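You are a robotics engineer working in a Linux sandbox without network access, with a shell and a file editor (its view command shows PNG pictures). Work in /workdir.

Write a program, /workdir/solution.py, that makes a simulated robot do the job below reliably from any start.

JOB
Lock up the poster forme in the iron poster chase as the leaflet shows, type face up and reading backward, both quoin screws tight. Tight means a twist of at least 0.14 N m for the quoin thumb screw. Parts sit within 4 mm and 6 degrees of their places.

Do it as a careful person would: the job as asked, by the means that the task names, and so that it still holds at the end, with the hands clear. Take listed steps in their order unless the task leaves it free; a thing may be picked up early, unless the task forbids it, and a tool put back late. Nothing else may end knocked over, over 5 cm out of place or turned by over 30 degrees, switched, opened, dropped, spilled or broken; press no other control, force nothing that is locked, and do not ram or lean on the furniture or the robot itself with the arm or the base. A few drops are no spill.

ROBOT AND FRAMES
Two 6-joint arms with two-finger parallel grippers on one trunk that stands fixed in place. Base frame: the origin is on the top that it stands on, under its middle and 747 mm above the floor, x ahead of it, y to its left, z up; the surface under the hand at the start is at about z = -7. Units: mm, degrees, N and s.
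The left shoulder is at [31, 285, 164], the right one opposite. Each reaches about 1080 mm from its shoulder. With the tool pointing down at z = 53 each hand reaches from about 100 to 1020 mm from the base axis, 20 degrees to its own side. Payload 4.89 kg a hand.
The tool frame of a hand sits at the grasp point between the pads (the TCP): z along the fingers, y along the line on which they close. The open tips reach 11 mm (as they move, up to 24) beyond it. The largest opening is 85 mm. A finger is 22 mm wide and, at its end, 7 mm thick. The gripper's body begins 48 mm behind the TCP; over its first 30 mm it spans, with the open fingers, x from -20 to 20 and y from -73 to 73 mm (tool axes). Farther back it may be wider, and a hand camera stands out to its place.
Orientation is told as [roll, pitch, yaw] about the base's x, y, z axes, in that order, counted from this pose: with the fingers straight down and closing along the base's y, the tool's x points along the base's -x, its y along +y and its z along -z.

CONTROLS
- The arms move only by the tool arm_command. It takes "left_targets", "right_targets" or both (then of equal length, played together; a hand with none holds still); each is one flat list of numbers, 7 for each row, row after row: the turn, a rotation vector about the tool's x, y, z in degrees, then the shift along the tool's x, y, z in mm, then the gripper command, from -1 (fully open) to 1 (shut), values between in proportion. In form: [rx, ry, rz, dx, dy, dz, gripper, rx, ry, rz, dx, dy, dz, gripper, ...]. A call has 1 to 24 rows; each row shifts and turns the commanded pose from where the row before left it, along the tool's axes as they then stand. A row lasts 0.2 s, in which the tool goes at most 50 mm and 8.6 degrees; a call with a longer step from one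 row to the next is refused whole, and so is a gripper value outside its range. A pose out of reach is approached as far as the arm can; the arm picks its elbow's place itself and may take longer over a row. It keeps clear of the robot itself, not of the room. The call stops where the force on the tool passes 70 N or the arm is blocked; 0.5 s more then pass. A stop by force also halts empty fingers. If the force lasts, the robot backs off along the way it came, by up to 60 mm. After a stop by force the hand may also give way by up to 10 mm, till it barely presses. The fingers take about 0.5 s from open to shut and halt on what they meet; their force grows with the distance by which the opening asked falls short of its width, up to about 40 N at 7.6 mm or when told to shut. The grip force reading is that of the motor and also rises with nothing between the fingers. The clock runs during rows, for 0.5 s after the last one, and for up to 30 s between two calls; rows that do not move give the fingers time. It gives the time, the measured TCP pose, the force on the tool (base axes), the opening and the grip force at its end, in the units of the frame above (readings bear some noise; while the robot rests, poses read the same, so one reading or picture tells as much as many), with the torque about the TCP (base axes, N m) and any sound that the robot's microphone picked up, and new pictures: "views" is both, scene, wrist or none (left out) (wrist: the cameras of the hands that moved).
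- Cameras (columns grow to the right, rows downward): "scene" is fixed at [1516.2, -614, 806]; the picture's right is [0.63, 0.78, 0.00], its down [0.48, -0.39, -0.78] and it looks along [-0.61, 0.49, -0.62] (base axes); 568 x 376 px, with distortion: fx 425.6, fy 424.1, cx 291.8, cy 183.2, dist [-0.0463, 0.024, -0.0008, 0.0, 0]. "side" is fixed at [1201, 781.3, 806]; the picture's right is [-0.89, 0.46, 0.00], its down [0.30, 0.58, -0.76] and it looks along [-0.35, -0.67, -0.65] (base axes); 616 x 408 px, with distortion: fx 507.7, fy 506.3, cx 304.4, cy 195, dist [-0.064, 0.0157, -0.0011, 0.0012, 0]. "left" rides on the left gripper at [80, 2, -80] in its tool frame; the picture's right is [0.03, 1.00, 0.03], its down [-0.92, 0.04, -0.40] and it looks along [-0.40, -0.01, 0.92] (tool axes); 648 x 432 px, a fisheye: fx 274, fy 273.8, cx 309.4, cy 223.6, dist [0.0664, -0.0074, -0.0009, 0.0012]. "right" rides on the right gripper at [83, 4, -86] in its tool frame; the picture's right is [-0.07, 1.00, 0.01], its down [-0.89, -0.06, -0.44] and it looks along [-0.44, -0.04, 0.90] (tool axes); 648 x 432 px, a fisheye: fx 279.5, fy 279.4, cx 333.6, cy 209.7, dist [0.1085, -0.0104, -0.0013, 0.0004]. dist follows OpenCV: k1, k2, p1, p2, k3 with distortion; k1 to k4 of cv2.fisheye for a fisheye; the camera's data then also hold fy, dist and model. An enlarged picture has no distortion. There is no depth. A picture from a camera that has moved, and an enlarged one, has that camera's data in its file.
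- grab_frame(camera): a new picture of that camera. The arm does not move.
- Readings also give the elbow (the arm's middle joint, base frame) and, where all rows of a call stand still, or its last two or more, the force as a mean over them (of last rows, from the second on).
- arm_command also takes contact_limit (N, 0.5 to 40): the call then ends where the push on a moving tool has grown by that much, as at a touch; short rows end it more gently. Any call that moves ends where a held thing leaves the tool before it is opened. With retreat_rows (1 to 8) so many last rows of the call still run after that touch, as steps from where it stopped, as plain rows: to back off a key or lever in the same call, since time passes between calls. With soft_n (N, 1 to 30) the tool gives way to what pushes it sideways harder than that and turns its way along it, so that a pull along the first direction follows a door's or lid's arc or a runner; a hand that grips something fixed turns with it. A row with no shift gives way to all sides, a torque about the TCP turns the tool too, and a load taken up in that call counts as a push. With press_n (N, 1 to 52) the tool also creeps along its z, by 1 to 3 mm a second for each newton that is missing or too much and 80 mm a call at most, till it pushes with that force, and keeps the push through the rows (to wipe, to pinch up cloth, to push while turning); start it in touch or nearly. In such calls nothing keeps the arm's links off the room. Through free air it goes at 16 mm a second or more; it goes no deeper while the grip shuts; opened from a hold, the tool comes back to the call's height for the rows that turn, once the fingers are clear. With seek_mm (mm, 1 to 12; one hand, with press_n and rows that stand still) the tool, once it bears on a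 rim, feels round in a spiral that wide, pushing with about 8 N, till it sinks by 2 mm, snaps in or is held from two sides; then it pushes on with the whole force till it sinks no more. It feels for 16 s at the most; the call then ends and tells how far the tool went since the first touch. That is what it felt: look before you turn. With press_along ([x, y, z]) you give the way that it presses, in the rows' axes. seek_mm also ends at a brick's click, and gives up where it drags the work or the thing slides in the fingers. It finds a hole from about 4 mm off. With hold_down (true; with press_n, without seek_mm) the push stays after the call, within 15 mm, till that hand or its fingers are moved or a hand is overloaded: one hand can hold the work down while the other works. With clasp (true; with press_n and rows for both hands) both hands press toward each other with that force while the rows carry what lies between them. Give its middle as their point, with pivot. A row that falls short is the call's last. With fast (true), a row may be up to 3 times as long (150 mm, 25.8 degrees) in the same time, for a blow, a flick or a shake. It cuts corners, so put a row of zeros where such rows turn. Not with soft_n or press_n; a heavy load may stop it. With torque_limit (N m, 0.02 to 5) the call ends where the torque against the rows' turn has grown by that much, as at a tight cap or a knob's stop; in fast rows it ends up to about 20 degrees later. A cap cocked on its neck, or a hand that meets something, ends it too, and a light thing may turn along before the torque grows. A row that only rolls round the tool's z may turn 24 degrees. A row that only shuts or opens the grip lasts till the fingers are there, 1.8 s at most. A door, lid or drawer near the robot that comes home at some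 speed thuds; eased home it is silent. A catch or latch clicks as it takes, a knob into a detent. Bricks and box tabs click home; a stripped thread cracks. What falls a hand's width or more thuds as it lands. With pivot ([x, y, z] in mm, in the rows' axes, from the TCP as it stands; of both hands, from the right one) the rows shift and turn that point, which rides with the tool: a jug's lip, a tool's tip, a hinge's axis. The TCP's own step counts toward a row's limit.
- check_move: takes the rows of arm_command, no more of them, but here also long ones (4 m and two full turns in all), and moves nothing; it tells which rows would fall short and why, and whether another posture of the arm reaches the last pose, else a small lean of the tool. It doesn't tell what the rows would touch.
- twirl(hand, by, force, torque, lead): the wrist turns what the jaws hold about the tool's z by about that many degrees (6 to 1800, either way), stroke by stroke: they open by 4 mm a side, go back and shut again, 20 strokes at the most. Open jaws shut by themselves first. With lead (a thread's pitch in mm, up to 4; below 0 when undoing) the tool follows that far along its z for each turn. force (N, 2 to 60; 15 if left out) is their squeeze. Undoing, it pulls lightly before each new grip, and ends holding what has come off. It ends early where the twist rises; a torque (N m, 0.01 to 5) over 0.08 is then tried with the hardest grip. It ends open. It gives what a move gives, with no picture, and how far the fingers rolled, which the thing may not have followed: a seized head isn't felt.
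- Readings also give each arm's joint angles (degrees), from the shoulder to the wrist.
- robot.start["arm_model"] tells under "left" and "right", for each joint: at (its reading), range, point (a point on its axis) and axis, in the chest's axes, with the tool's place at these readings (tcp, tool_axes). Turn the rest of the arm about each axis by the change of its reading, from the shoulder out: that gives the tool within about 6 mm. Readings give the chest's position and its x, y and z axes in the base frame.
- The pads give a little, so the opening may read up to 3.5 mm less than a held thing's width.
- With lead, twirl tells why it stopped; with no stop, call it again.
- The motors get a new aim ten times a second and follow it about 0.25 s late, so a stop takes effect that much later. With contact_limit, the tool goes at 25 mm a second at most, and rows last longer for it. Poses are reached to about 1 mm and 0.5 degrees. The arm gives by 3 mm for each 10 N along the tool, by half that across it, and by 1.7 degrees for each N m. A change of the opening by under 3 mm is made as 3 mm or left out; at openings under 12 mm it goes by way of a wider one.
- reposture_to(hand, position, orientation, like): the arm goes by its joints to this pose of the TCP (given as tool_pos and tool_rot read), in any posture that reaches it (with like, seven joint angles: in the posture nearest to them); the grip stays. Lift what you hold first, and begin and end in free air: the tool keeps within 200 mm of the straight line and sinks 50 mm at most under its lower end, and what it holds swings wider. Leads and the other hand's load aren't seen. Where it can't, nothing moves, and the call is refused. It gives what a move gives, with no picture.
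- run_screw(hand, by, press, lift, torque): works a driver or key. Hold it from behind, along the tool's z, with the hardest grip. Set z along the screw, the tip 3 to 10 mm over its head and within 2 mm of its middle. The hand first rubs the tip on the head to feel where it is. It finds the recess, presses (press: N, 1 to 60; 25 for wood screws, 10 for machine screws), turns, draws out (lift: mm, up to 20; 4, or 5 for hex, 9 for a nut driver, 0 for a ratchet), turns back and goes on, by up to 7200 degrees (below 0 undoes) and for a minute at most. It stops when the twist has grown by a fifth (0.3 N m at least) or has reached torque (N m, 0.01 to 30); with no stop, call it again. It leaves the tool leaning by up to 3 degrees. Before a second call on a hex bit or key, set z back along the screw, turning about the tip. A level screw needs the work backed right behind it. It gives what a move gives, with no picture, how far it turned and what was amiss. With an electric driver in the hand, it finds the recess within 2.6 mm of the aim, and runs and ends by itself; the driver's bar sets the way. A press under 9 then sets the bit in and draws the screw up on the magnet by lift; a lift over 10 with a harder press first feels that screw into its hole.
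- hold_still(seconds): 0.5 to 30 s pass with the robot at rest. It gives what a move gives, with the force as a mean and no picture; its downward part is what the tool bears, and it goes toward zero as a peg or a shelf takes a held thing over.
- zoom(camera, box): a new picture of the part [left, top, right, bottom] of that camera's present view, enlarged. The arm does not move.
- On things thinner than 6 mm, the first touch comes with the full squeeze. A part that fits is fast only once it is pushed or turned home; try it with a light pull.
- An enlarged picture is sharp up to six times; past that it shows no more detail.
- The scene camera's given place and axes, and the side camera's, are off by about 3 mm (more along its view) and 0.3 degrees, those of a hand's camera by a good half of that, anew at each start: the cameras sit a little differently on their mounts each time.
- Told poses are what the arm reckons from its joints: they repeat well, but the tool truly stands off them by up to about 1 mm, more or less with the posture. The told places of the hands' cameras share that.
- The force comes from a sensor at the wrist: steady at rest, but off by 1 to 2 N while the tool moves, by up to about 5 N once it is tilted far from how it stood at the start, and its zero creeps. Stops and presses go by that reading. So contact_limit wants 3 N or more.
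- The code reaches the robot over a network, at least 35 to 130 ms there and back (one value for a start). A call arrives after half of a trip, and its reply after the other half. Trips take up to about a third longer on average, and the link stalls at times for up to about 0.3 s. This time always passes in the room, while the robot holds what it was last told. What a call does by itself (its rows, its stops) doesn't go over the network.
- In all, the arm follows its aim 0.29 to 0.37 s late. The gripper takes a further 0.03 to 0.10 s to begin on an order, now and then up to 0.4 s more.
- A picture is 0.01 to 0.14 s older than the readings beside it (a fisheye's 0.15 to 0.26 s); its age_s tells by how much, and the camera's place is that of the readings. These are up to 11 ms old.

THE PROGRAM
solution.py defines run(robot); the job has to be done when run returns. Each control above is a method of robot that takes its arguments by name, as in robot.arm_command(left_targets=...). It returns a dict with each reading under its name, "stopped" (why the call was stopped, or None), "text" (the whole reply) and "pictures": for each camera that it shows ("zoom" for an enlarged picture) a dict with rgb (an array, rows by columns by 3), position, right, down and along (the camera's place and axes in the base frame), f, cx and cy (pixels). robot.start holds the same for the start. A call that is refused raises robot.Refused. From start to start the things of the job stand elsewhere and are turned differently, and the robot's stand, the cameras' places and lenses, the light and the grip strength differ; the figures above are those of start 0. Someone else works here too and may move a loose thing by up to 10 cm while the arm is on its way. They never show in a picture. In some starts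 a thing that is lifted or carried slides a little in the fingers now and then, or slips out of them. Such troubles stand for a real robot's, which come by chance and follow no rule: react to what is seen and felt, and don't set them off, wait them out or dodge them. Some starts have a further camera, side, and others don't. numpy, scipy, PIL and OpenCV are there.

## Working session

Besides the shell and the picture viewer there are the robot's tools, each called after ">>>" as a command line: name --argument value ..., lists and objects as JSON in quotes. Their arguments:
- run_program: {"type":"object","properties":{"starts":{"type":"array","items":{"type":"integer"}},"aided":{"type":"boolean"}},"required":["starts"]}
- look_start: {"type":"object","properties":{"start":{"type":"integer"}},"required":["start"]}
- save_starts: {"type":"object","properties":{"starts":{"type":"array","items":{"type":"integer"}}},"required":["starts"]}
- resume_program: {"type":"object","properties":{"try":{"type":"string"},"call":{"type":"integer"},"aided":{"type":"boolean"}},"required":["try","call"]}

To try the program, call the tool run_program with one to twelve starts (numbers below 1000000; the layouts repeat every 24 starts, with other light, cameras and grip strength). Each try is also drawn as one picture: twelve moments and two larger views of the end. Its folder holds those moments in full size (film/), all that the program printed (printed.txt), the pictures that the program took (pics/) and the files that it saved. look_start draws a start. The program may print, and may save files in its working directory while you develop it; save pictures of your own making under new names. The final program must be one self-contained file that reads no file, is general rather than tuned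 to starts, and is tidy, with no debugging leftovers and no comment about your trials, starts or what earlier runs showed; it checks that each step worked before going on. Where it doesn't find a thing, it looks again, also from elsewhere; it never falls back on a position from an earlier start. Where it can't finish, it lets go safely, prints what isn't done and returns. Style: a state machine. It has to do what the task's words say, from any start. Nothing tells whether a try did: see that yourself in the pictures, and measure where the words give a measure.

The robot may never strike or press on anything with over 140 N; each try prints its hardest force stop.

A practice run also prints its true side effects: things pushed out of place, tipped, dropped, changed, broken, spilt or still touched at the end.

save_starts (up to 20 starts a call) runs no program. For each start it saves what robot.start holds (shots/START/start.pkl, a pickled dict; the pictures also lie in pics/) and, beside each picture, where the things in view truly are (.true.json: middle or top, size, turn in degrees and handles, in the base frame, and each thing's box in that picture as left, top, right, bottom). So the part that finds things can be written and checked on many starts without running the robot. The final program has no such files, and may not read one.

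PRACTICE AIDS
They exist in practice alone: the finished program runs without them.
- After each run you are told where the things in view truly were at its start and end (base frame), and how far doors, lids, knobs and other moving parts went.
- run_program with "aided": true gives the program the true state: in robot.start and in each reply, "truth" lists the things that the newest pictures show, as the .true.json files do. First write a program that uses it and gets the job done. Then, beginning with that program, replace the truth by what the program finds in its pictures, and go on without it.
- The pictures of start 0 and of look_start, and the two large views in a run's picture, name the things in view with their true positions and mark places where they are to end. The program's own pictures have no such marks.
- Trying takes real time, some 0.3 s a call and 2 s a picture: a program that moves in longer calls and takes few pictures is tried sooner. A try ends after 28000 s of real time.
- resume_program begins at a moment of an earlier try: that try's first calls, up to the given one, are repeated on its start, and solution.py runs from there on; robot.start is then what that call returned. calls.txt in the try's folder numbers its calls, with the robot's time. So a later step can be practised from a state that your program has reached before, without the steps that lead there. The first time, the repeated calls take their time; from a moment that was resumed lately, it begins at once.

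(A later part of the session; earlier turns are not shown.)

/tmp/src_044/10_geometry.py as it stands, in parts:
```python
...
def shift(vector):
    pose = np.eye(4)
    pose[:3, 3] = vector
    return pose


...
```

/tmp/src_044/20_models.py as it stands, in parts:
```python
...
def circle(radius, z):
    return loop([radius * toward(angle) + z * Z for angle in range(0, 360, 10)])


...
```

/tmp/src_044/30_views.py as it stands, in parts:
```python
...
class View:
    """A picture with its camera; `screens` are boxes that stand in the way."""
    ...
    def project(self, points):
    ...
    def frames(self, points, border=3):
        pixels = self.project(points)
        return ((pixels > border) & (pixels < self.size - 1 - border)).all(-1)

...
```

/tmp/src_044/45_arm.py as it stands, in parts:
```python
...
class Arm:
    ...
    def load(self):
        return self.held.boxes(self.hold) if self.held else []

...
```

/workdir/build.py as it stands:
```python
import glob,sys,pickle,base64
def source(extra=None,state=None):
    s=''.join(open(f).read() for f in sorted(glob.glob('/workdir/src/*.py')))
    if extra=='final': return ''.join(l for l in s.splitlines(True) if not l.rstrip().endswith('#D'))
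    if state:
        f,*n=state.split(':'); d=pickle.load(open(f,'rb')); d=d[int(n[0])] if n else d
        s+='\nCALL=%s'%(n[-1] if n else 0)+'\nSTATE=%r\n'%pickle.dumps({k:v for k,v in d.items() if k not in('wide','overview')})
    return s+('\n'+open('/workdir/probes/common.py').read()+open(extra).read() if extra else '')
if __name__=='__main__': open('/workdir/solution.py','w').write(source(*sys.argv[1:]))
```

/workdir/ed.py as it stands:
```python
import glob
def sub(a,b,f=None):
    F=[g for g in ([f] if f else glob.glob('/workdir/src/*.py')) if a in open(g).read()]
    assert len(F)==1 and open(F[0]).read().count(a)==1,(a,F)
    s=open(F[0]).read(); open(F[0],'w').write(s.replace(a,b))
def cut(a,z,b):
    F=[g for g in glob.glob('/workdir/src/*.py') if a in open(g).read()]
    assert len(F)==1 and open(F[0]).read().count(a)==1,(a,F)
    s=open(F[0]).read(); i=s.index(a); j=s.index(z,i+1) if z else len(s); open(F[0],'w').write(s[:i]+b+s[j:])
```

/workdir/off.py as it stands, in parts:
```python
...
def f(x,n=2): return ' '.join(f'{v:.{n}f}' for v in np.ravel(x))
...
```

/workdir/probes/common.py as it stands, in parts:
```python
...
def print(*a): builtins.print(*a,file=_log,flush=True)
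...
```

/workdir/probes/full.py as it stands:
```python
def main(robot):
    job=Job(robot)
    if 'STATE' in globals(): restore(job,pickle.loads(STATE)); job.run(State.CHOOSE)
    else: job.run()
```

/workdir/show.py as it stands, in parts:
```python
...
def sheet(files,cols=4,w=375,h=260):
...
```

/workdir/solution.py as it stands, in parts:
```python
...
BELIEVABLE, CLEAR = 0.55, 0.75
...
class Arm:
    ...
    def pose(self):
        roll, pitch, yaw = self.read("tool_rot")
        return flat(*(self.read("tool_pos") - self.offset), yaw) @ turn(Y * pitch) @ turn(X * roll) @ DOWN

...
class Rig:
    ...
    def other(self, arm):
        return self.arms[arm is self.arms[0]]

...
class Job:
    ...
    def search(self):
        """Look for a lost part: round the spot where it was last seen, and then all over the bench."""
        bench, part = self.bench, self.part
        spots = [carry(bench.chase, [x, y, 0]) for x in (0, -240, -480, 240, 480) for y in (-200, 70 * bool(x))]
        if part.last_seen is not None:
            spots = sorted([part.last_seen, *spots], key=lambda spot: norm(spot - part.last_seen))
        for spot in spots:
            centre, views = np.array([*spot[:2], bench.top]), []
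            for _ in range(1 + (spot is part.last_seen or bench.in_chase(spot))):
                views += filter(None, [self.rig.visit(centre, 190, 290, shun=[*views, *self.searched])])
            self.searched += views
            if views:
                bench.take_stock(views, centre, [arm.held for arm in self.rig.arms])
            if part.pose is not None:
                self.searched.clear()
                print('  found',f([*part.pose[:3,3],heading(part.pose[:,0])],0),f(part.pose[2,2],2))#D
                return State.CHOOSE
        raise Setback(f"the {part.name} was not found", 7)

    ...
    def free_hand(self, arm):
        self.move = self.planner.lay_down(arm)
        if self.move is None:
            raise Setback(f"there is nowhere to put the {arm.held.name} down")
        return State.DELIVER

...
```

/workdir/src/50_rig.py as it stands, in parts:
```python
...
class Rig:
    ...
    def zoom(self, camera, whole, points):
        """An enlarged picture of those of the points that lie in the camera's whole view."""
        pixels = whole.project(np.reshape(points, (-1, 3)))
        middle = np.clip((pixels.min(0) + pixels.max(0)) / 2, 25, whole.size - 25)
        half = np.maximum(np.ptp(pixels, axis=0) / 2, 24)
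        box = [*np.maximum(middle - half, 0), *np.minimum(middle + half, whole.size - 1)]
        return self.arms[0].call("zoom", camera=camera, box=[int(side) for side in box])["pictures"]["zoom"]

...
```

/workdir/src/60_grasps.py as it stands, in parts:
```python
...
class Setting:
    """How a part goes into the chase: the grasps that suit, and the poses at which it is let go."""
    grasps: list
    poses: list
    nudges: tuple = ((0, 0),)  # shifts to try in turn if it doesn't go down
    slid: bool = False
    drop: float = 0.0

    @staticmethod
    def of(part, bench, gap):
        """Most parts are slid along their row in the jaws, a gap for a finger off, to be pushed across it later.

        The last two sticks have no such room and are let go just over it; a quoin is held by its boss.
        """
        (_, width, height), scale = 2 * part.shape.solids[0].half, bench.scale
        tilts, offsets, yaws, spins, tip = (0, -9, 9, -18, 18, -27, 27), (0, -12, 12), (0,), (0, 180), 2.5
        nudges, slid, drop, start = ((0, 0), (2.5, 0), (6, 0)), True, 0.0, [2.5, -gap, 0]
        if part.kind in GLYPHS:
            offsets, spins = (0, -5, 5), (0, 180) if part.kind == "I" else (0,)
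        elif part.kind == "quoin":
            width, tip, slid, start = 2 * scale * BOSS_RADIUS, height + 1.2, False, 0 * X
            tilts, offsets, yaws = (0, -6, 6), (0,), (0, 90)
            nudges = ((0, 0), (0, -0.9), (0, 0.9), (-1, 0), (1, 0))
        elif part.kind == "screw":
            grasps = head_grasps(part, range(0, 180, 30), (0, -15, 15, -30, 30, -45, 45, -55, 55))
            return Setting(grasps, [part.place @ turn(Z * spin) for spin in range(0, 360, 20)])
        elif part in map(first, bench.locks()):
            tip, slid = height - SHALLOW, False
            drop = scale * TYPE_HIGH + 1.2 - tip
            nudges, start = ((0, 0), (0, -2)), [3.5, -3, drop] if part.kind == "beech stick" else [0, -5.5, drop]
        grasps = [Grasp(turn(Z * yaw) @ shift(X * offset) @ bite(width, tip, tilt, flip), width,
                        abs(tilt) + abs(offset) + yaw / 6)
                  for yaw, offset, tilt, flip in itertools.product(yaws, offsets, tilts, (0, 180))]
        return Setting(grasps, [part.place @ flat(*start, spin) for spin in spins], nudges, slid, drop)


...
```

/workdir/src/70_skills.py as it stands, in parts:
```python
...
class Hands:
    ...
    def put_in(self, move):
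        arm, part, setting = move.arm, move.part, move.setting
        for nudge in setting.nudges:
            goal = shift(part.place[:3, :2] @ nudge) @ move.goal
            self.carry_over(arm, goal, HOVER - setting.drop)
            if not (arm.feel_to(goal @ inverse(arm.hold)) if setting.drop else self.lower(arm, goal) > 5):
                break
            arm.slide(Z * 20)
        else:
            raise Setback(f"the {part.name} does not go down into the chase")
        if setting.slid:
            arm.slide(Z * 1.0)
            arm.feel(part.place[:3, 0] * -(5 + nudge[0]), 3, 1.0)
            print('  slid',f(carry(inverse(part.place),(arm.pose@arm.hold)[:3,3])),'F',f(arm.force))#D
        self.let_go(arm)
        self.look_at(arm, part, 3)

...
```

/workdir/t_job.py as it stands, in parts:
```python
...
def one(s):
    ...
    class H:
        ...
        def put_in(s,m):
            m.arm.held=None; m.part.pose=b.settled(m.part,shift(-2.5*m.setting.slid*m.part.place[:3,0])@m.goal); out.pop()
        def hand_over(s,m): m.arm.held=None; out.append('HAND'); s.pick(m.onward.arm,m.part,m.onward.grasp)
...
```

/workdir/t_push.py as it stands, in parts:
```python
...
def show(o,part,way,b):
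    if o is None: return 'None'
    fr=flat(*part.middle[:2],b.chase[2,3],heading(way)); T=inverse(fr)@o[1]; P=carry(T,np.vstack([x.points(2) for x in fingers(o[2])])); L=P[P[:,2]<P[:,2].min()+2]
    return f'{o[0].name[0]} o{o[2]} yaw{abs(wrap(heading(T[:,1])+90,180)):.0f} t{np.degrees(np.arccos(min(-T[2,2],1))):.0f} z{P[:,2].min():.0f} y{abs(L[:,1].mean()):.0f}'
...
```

View /workdir/v/a.png

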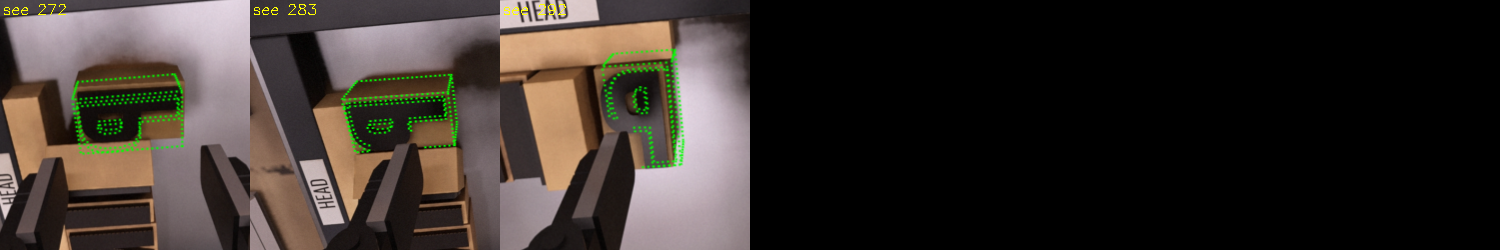

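```bash
cd /workdir && export OMP_NUM_THREADS=1 OPENBLAS_NUM_THREADS=1; cp -r src /tmp/src_045; cat > e.py <<'E'
from ed import *
sub('((0, 0), (2.5, 0), (6, 0)), True, 0.0, [2.5, -gap, 0]','((3.5, 0), (6, 0), (9.5, 0)), True, 0.0, [-1, -gap, 0]')
sub('-(5 + nudge[0]), 3, 1.0)','-(1.5 + nudge[0]), 3, 1.0)')
sub("# shifts to try in turn if it doesn't go down","# the shifts at which to lower it, to be tried in turn")
sub('shift(-2.5*m.setting.slid*','shift(1.*m.setting.slid*','/workdir/t_job.py')
E
python e.py; sed -n 111,218p src/36_parts.py; awk -v a=425 -v z=446 '/^\[/{n=substr($1,2)+0} n>=a&&n<=z' runs/045_start269/log.txt | cut -c1-100 | head -40
```

```text
            tint = np.median(tints, 0)
            doubts.append(doubt + 2 * np.abs(tint - np.clip(tint, *TINTS[material])).sum())
    return min(doubts, default=0.2)


def weigh(views, part, rest, stand, play=3.0, screens=()):
    """Fit a part that rests near a level pose; returns its score and its pose."""
    shape = part.shape.at(rest)
    swing = np.degrees(play / norm(shape.hull.half[:2]))
    for share in (1, 0.35):
        spans = dict(x=share * play, y=share * play, rz=share * swing)
        if part.kind == "screw" and abs(rest[2, 2]) > 0.9:
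            del spans["rz"]
        stand, _, support = fit(views, shape, stand, spans, screens)
    return support - colour_doubt(views, part, stand @ rest), stand @ rest


def weigh_perched(views, part, pose, play, screens=()):
    """Fit a part that may lie raised and tilted on other things; returns its score and its pose."""
    for share in (1, 0.6, 0.3):
        frame = flat(*carry(pose, part.shape.hull.pose[:3, 3]), heading(pose[:, np.abs(pose[2, :2]).argmin()]))
        shape, reach = part.shape.at(inverse(frame) @ pose), share * play
        rx, ry, rz = np.degrees(reach / np.maximum([*shape.hull.half[1::-1], norm(shape.hull.half[:2])], 25))
        level, upright = dict(x=reach, y=reach, rz=rz), dict(z=1.5 * reach, rx=1.3 * rx, ry=1.3 * ry)
        for spans, spreads in ((upright, level), (level, upright)):
            frame, _, support = fit(views, shape, frame, spans, screens, **spreads)
        pose = frame @ shape.solids[0].pose @ inverse(part.shape.solids[0].pose)
    return support - colour_doubt(views, part, pose), pose


def weigh_screw(views, part, pose, z, screens=()):
    """The score and the pose of the likeliest way for a screw to lie, if its head shows where this pose has it."""
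    head, found = part.shape.solids[0].pose[:3, 3], []
    ray = carry(pose, head) - np.mean([view.eye for view in views], 0)
    for rest in part.rests():
        for yaw in range(0, 360, 20 if abs(rest[2, 2]) < 0.9 else 360):
            lying = carry(flat(0, 0, z, yaw) @ rest, head) - carry(pose, head)
            found.append(weigh(views, part, rest, flat(*(ray * lying[2] / ray[2] - lying)[:2], z, yaw), 4, screens))
    return max(found, key=first)


def look_alike(views, part, pose, score, parts, screens=()):
    """The letter, if any, that suits the views better than this one at its pose; it is given that spot."""
    if part.kind not in GLYPHS or pose[2, 2] < 0.99:
        return None
    fits = [(*weigh(views, other, np.eye(4), pose @ turn(Z * spin), 2, screens), other)
            for other in parts if other.kind in GLYPHS and other is not part for spin in (0, 180)]
    rival, found, other = max(fits, key=first)
    if rival < max(score + 0.05, BELIEVABLE + 0.1):
        return None
    other.pose, other.home = found, False
    print('  look-alike',part.kind,other.kind,f([score,rival],2))#D
    return other


def sightings(chart, part, z, count, toppled, allowed=True):
    """Scored poses at which the part may lie, the best first."""
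    found = []
    for rest in part.rests()[:None if toppled else 1]:
        for stand in chart.search(part.shape.at(rest).upper_half(), z, count, allowed=allowed):
            for spin in (0, 180) if part.kind in GLYPHS or rest[2, 2] < 0.9 else (0,):
                score, pose = weigh(chart.views, part, rest, stand @ turn(Z * spin), 3 * chart.step)
                found.append((score - (0.06 if part.kind in ANY_WAY_UP else 0.14) * (rest[2, 2] < 0.9), pose))
    return sorted(found, key=lambda one: -one[0])


def find_perched(chart, part, z, taken):
    """The pose at which a part lies on or against the boxes that stand on a top of height z, or None."""
    def meets(pose, margin):
        return any(part.boxes(pose)[0].grown(margin).meets(box) for box in taken)

    def best(found, count, overlap):
        ranked = (pose for _, pose in sorted(found, key=first, reverse=True))
        return itertools.islice((pose for pose in ranked if meets(pose, overlap) and not meets(pose, -overlap)), count)

    found = []
    for rest, height in itertools.product(part.rests(), z + np.arange(4, 40, 8)):
        top = part.shape.at(rest).upper_half()
        allowed = chart.outside([box.grown(-3) for box in taken if box.points(1e4)[:, 2].max() > height + 6])
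        for tilt in map(turn, np.array([0 * X, X, -X, Y, -Y]) * [28, min(28, 1200 / top.size[0]), 0]):
            for stand in chart.search(top.at(tilt), height, 2, allowed=allowed):
                found.append(weigh(chart.views, part, tilt @ rest, stand, 4))
    for count, play in ((30, 5), (6, 3)):
        found = [weigh_perched(chart.views, part, pose, play) for pose in best(found, count, play + 2)]
    print('  perches',f(sorted(o[0] for o in found),2))#D
    return next(best([one for one in found if one[0] > CLEAR - 0.07], 1, 3), None)


def identify(chart, parts, z, taken, toppled, within=True):
    """Give poses to as many of the parts as the chart shows outside the boxes that are taken."""
    taken = list(taken)
    for _ in range(4):
        missing = {part.kind: part for part in parts if part.pose is None}
        allowed = chart.outside([box.grown(-3) for box in taken]) & within
        offers = [(score, kind, pose) for kind, part in missing.items()
                  for score, pose in sightings(chart, part, z, 4, kind in toppled, allowed) if score > BELIEVABLE]
        before = len(taken)
        for score, kind, pose in sorted(offers, key=first, reverse=True):
            part = next((part for part in parts if part.kind == kind and part.pose is None), None)
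            if part and not any(part.boxes(pose)[0].grown(-4).meets(box) for box in taken):
                other = look_alike(chart.views, part, pose, score, parts)
                if not other:
                    part.pose = weigh_screw(chart.views, part, pose, z)[1] if kind == "screw" else pose
                taken.append((other or part).hull)
        if len(taken) == before:
            break


[436] SEARCH A t 807.0
  see E 0.36 moved -0.3 0.4 -0.3 at -34.8 -123.4
  look-alike E L 0.36 0.68
  see L 0.68 moved -0.0 -0.0 0.0 at -66.8 -123.2
  look-alike L E 0.68 0.80
  perches 0.31 0.32 0.33 0.41 0.46 0.54
  perches 0.29 0.30 0.31 0.39 0.42 0.49
  see E 0.84 moved 0.0 0.2 -0.1 at -34.7 -123.5
  lead 0.88 0.76 0.28
  see S 0.88 moved -0.1 0.4 0.3 at -188.4 -128.0
  found 1028 -82 -1 28 1.00
[446] SEARCH L t 854.6
  see A 0.80 moved 0.0 0.0 -0.1 at -101.9 -228.7
  lead 0.84 0.72 0.39
  see S 0.84 moved -0.3 0.0 0.1 at -188.4 -127.6
  perches 0.28 0.29 0.31 0.33 0.43 0.60
  see A 0.84 moved -0.4 -0.6 0.1 at -102.6 -228.3
  see E 0.84 moved -0.1 0.4 0.1 at -34.3 -123.4
  see A 0.83 moved 0.5 1.0 0.0 at -101.6 -228.8
  lead 0.88 0.76 0.52
  see S 0.88 moved 0.2 0.3 -0.1 at -188.1 -127.9
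  perches 0.49 0.61 0.64 0.65 0.65 0.66
  see beech stick 0.90 moved 0.1 -0.7 -0.1 at 225.6 -52.0
  see quoin 0.79 moved -0.0 -0.1 -0.1 at 208.1 -138.6
  see screw 0.83 moved -0.1 0.7 0.0 at 310.3 -191.2
  see screw 0.78 moved 0.4 -0.3 0.0 at 521.1 -39.5
  see screw 0.89 moved 0.4 -0.9 0.0 at 309.5 -191.6
Setback: the letter L was not found.
```

```bash
cd /workdir && export OMP_NUM_THREADS=1 OPENBLAS_NUM_THREADS=1; cat > t.py <<'E'
from off import *
import json,show
ims=[]
for j in sorted(glob.glob('runs/045_start269/pics/*zoom.json'),key=lambda s:int(os.path.basename(s).split('_')[0])):
    n=int(os.path.basename(j).split('_')[0])
    if not 445<n<500: continue
    d=json.load(open(j)); rgb=cv2.imread(j[:-4]+'png'); 
    try: v=View({**d,'rgb':rgb})
    except Exception as e: print(d); raise
    uv=v.project(np.array([[891,-469,20.]]))[0]; print(n,f(v.eye,0),f(uv,0),v.size,end=' | ')
    if v.frames(np.array([[891,-469,20.]]))[0]: cv2.circle(rgb,tuple(np.int32(uv)),45,(0,255,0),2); cv2.putText(rgb,str(n),(5,40),0,1.3,(0,255,255),3); ims.append(rgb)
show.sheet(ims[:4],4,350,350)
E
python t.py
```

```text
448 894 175 154 236019270 -346791477 [648 648] | 452 756 196 166 517 651 [648 648] | 463 756 -73 210 109759656 285086657 [648 648] | 470 755 -77 209 93682527 233571277 [648 648] | 473 1002 -94 234 1300 1354 [648 648] | 478 1001 -94 233 2185 2319 [648 648] | 485 952 -105 288 706 682 [648 648] | 489 853 -146 256 -459 106 [648 648] | 493 996 -208 288 641 567 [648 648] | 497 934 -66 288 742 629 [648 648] | 
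```

```bash
cd /workdir && export OMP_NUM_THREADS=1 OPENBLAS_NUM_THREADS=1; awk '$1>446 && $1<493 {if ($1!=p+1 && p) printf "%s; ", last; p=$1; last=$1" "substr($2,1,1)" "int($4)" "int($5)" "int($6)}' runs/045_start269/calls2.txt; echo; cat > t.py <<'E'
from off import *
import json,show
ims=[]
for j in sorted(glob.glob('runs/045_start269/pics/*zoom.json'),key=lambda s:int(os.path.basename(s).split('_')[0])):
    n=int(os.path.basename(j).split('_')[0])
    if not 250<n<460: continue
    d=json.load(open(j)); rgb=cv2.imread(j[:-4]+'png'); v=View({**d,'rgb':rgb})
    uv=v.project(np.array([[891,-469,20.]]))[0]
    if v.frames(np.array([[891,-469,20.]]))[0]: print(n,f(v.eye,0)); cv2.circle(rgb,tuple(map(int,uv)),45,(0,255,0),2); cv2.putText(rgb,str(n),(5,40),0,1.3,(0,255,255),3); ims.append(rgb)
show.sheet(ims[:4],4,350,350)
E
python t.py
```

```text
448 r 878 -100 196; 451 r 881 -118 193; 454 r 923 -14 128; 457 r 932 -226 195; 460 r 745 -1 195; 463 r 776 17 201; 466 r 769 -194 191; 470 l 930 275 192; 475 r 928 -453 194; 480 l 777 249 187; 484 r 769 -455 192; 488 l 935 491 193; Traceback (most recent call last):
  File "/workdir/t.py", line 10, in <module>
    show.sheet(ims[:4],4,350,350)
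    ~~~~~~~~~~^^^^^^^^^^^^^^^^^^^
  File "/workdir/show.py", line 9, in sheet
    ims+=[ims[0]*0]*(-len(ims)%cols)
          ~~~^^^
IndexError: list index out of range
```

View /workdir/v/a.png

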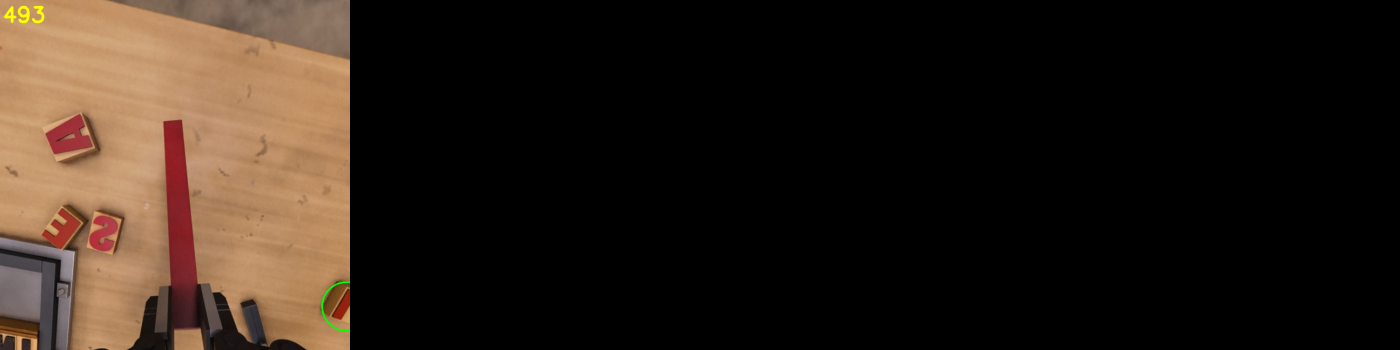

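```bash
cd /workdir && export OMP_NUM_THREADS=1 OPENBLAS_NUM_THREADS=1; cat > e.py <<'E'
from ed import *
sub('''        for spot in spots:
            centre, views = np.array''','''        for index, spot in enumerate(spots):
            if index > 2 and self.busy_arm:
                return self.free_hand(self.busy_arm)
            centre, views = np.array''')
sub('''round the spot where it was last seen, and then all over the bench."""''','''round the spot where it was last seen, then with empty hands all over the bench."""''')
sub('''    """The letter, if any, that suits the views better than this one at its pose; it is given that spot."""
''','''    """The letter, if any, that suits the views better than this one at its pose.

    It is given that spot if it was lost, or else if it shows there clearly.
    """
''')
sub('''    other.pose, other.home = found, False
''','''    if other.pose is None or rival > CLEAR:
        other.pose, other.home = found, False
''')
E
python e.py; python build.py final; awk 'length>120' solution.py; time timeout 560 python t_job.py 12 13 14 16 17 18 20 21 22 23 3 9 2>&1 | cut -c1-160
```

```text
12 ok 71 be:lb si:r (T38) (T12) (ru21) (ru27) (E61)_ be:l (T51) (ru53)_ T:lb R:r_ P:r_ be:l_ <Setback: no hand can take the rule.> si:r (ru36)_ (qu23) si:r_ qu:
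13 ok 75 be:lb ru:lb be:l~_ be:l (E40) (si27) (si49)_ E:r_ A:r_ be:lb si:l_ sc:lb
14 ok 39 be:lb P:r_ ru:lb si:rb si:r (E102) (S101) (be80) (qu68) (qu16)_ qu:l~_
16 ok 55 ru:l (N15)_ si:r (I72)_ N:r_ be:l~_ qu:l_
17 ok 25 be:l~b I:r_ (si46) si:l (be77)_
20 ok 43 be:lb si:r (R27) (ru114) (A48) (A65)_ R:r_ si:rb si:l (be66)_ (be12) <tilt 2>
18 ok 96 be:l_ be:lb ru:lb (L34) (si58) si:l (be128) (be43) (sc72)_ be:r~_ be:r (sc99)_ E:r_ L:r_
22 ok 52 be:lb si:l (P25) (be117)_ si:l_ si:r (P16) (E83) (S56)_ P:rb ru:l_ S:r_ S:r_ si:l_
23 ok 59 be:rb (P84) P:r_ ru:l_ (si45) si:l (be16) (be7) (sc6)_ qu:l (be29) (be63) (sc87)_ qu:l_
21 ok 183 be:l_ be:l_ be:lb qu:lb si:l HAND si:r (I60) (I67) (P39)_ si:r_ si:l_ si:l (P53) (P43) (P85)_ qu:r_ ru:l_ si:l (S24) (be64) (be23)_ si:lb si:r (be17) 
3 ok 32 be:lb ru:rb si:r (qu24)_ A:r_ be:l_ qu:r_ sc:l_
9 ok 15 qu:r~_
real	6m17.895s
user	12m5.826s
sys	0m12.769s
```

```bash
cd /workdir && cp -r src /tmp/src_046 && python build.py probes/full.py
```

```text
(no output)
```

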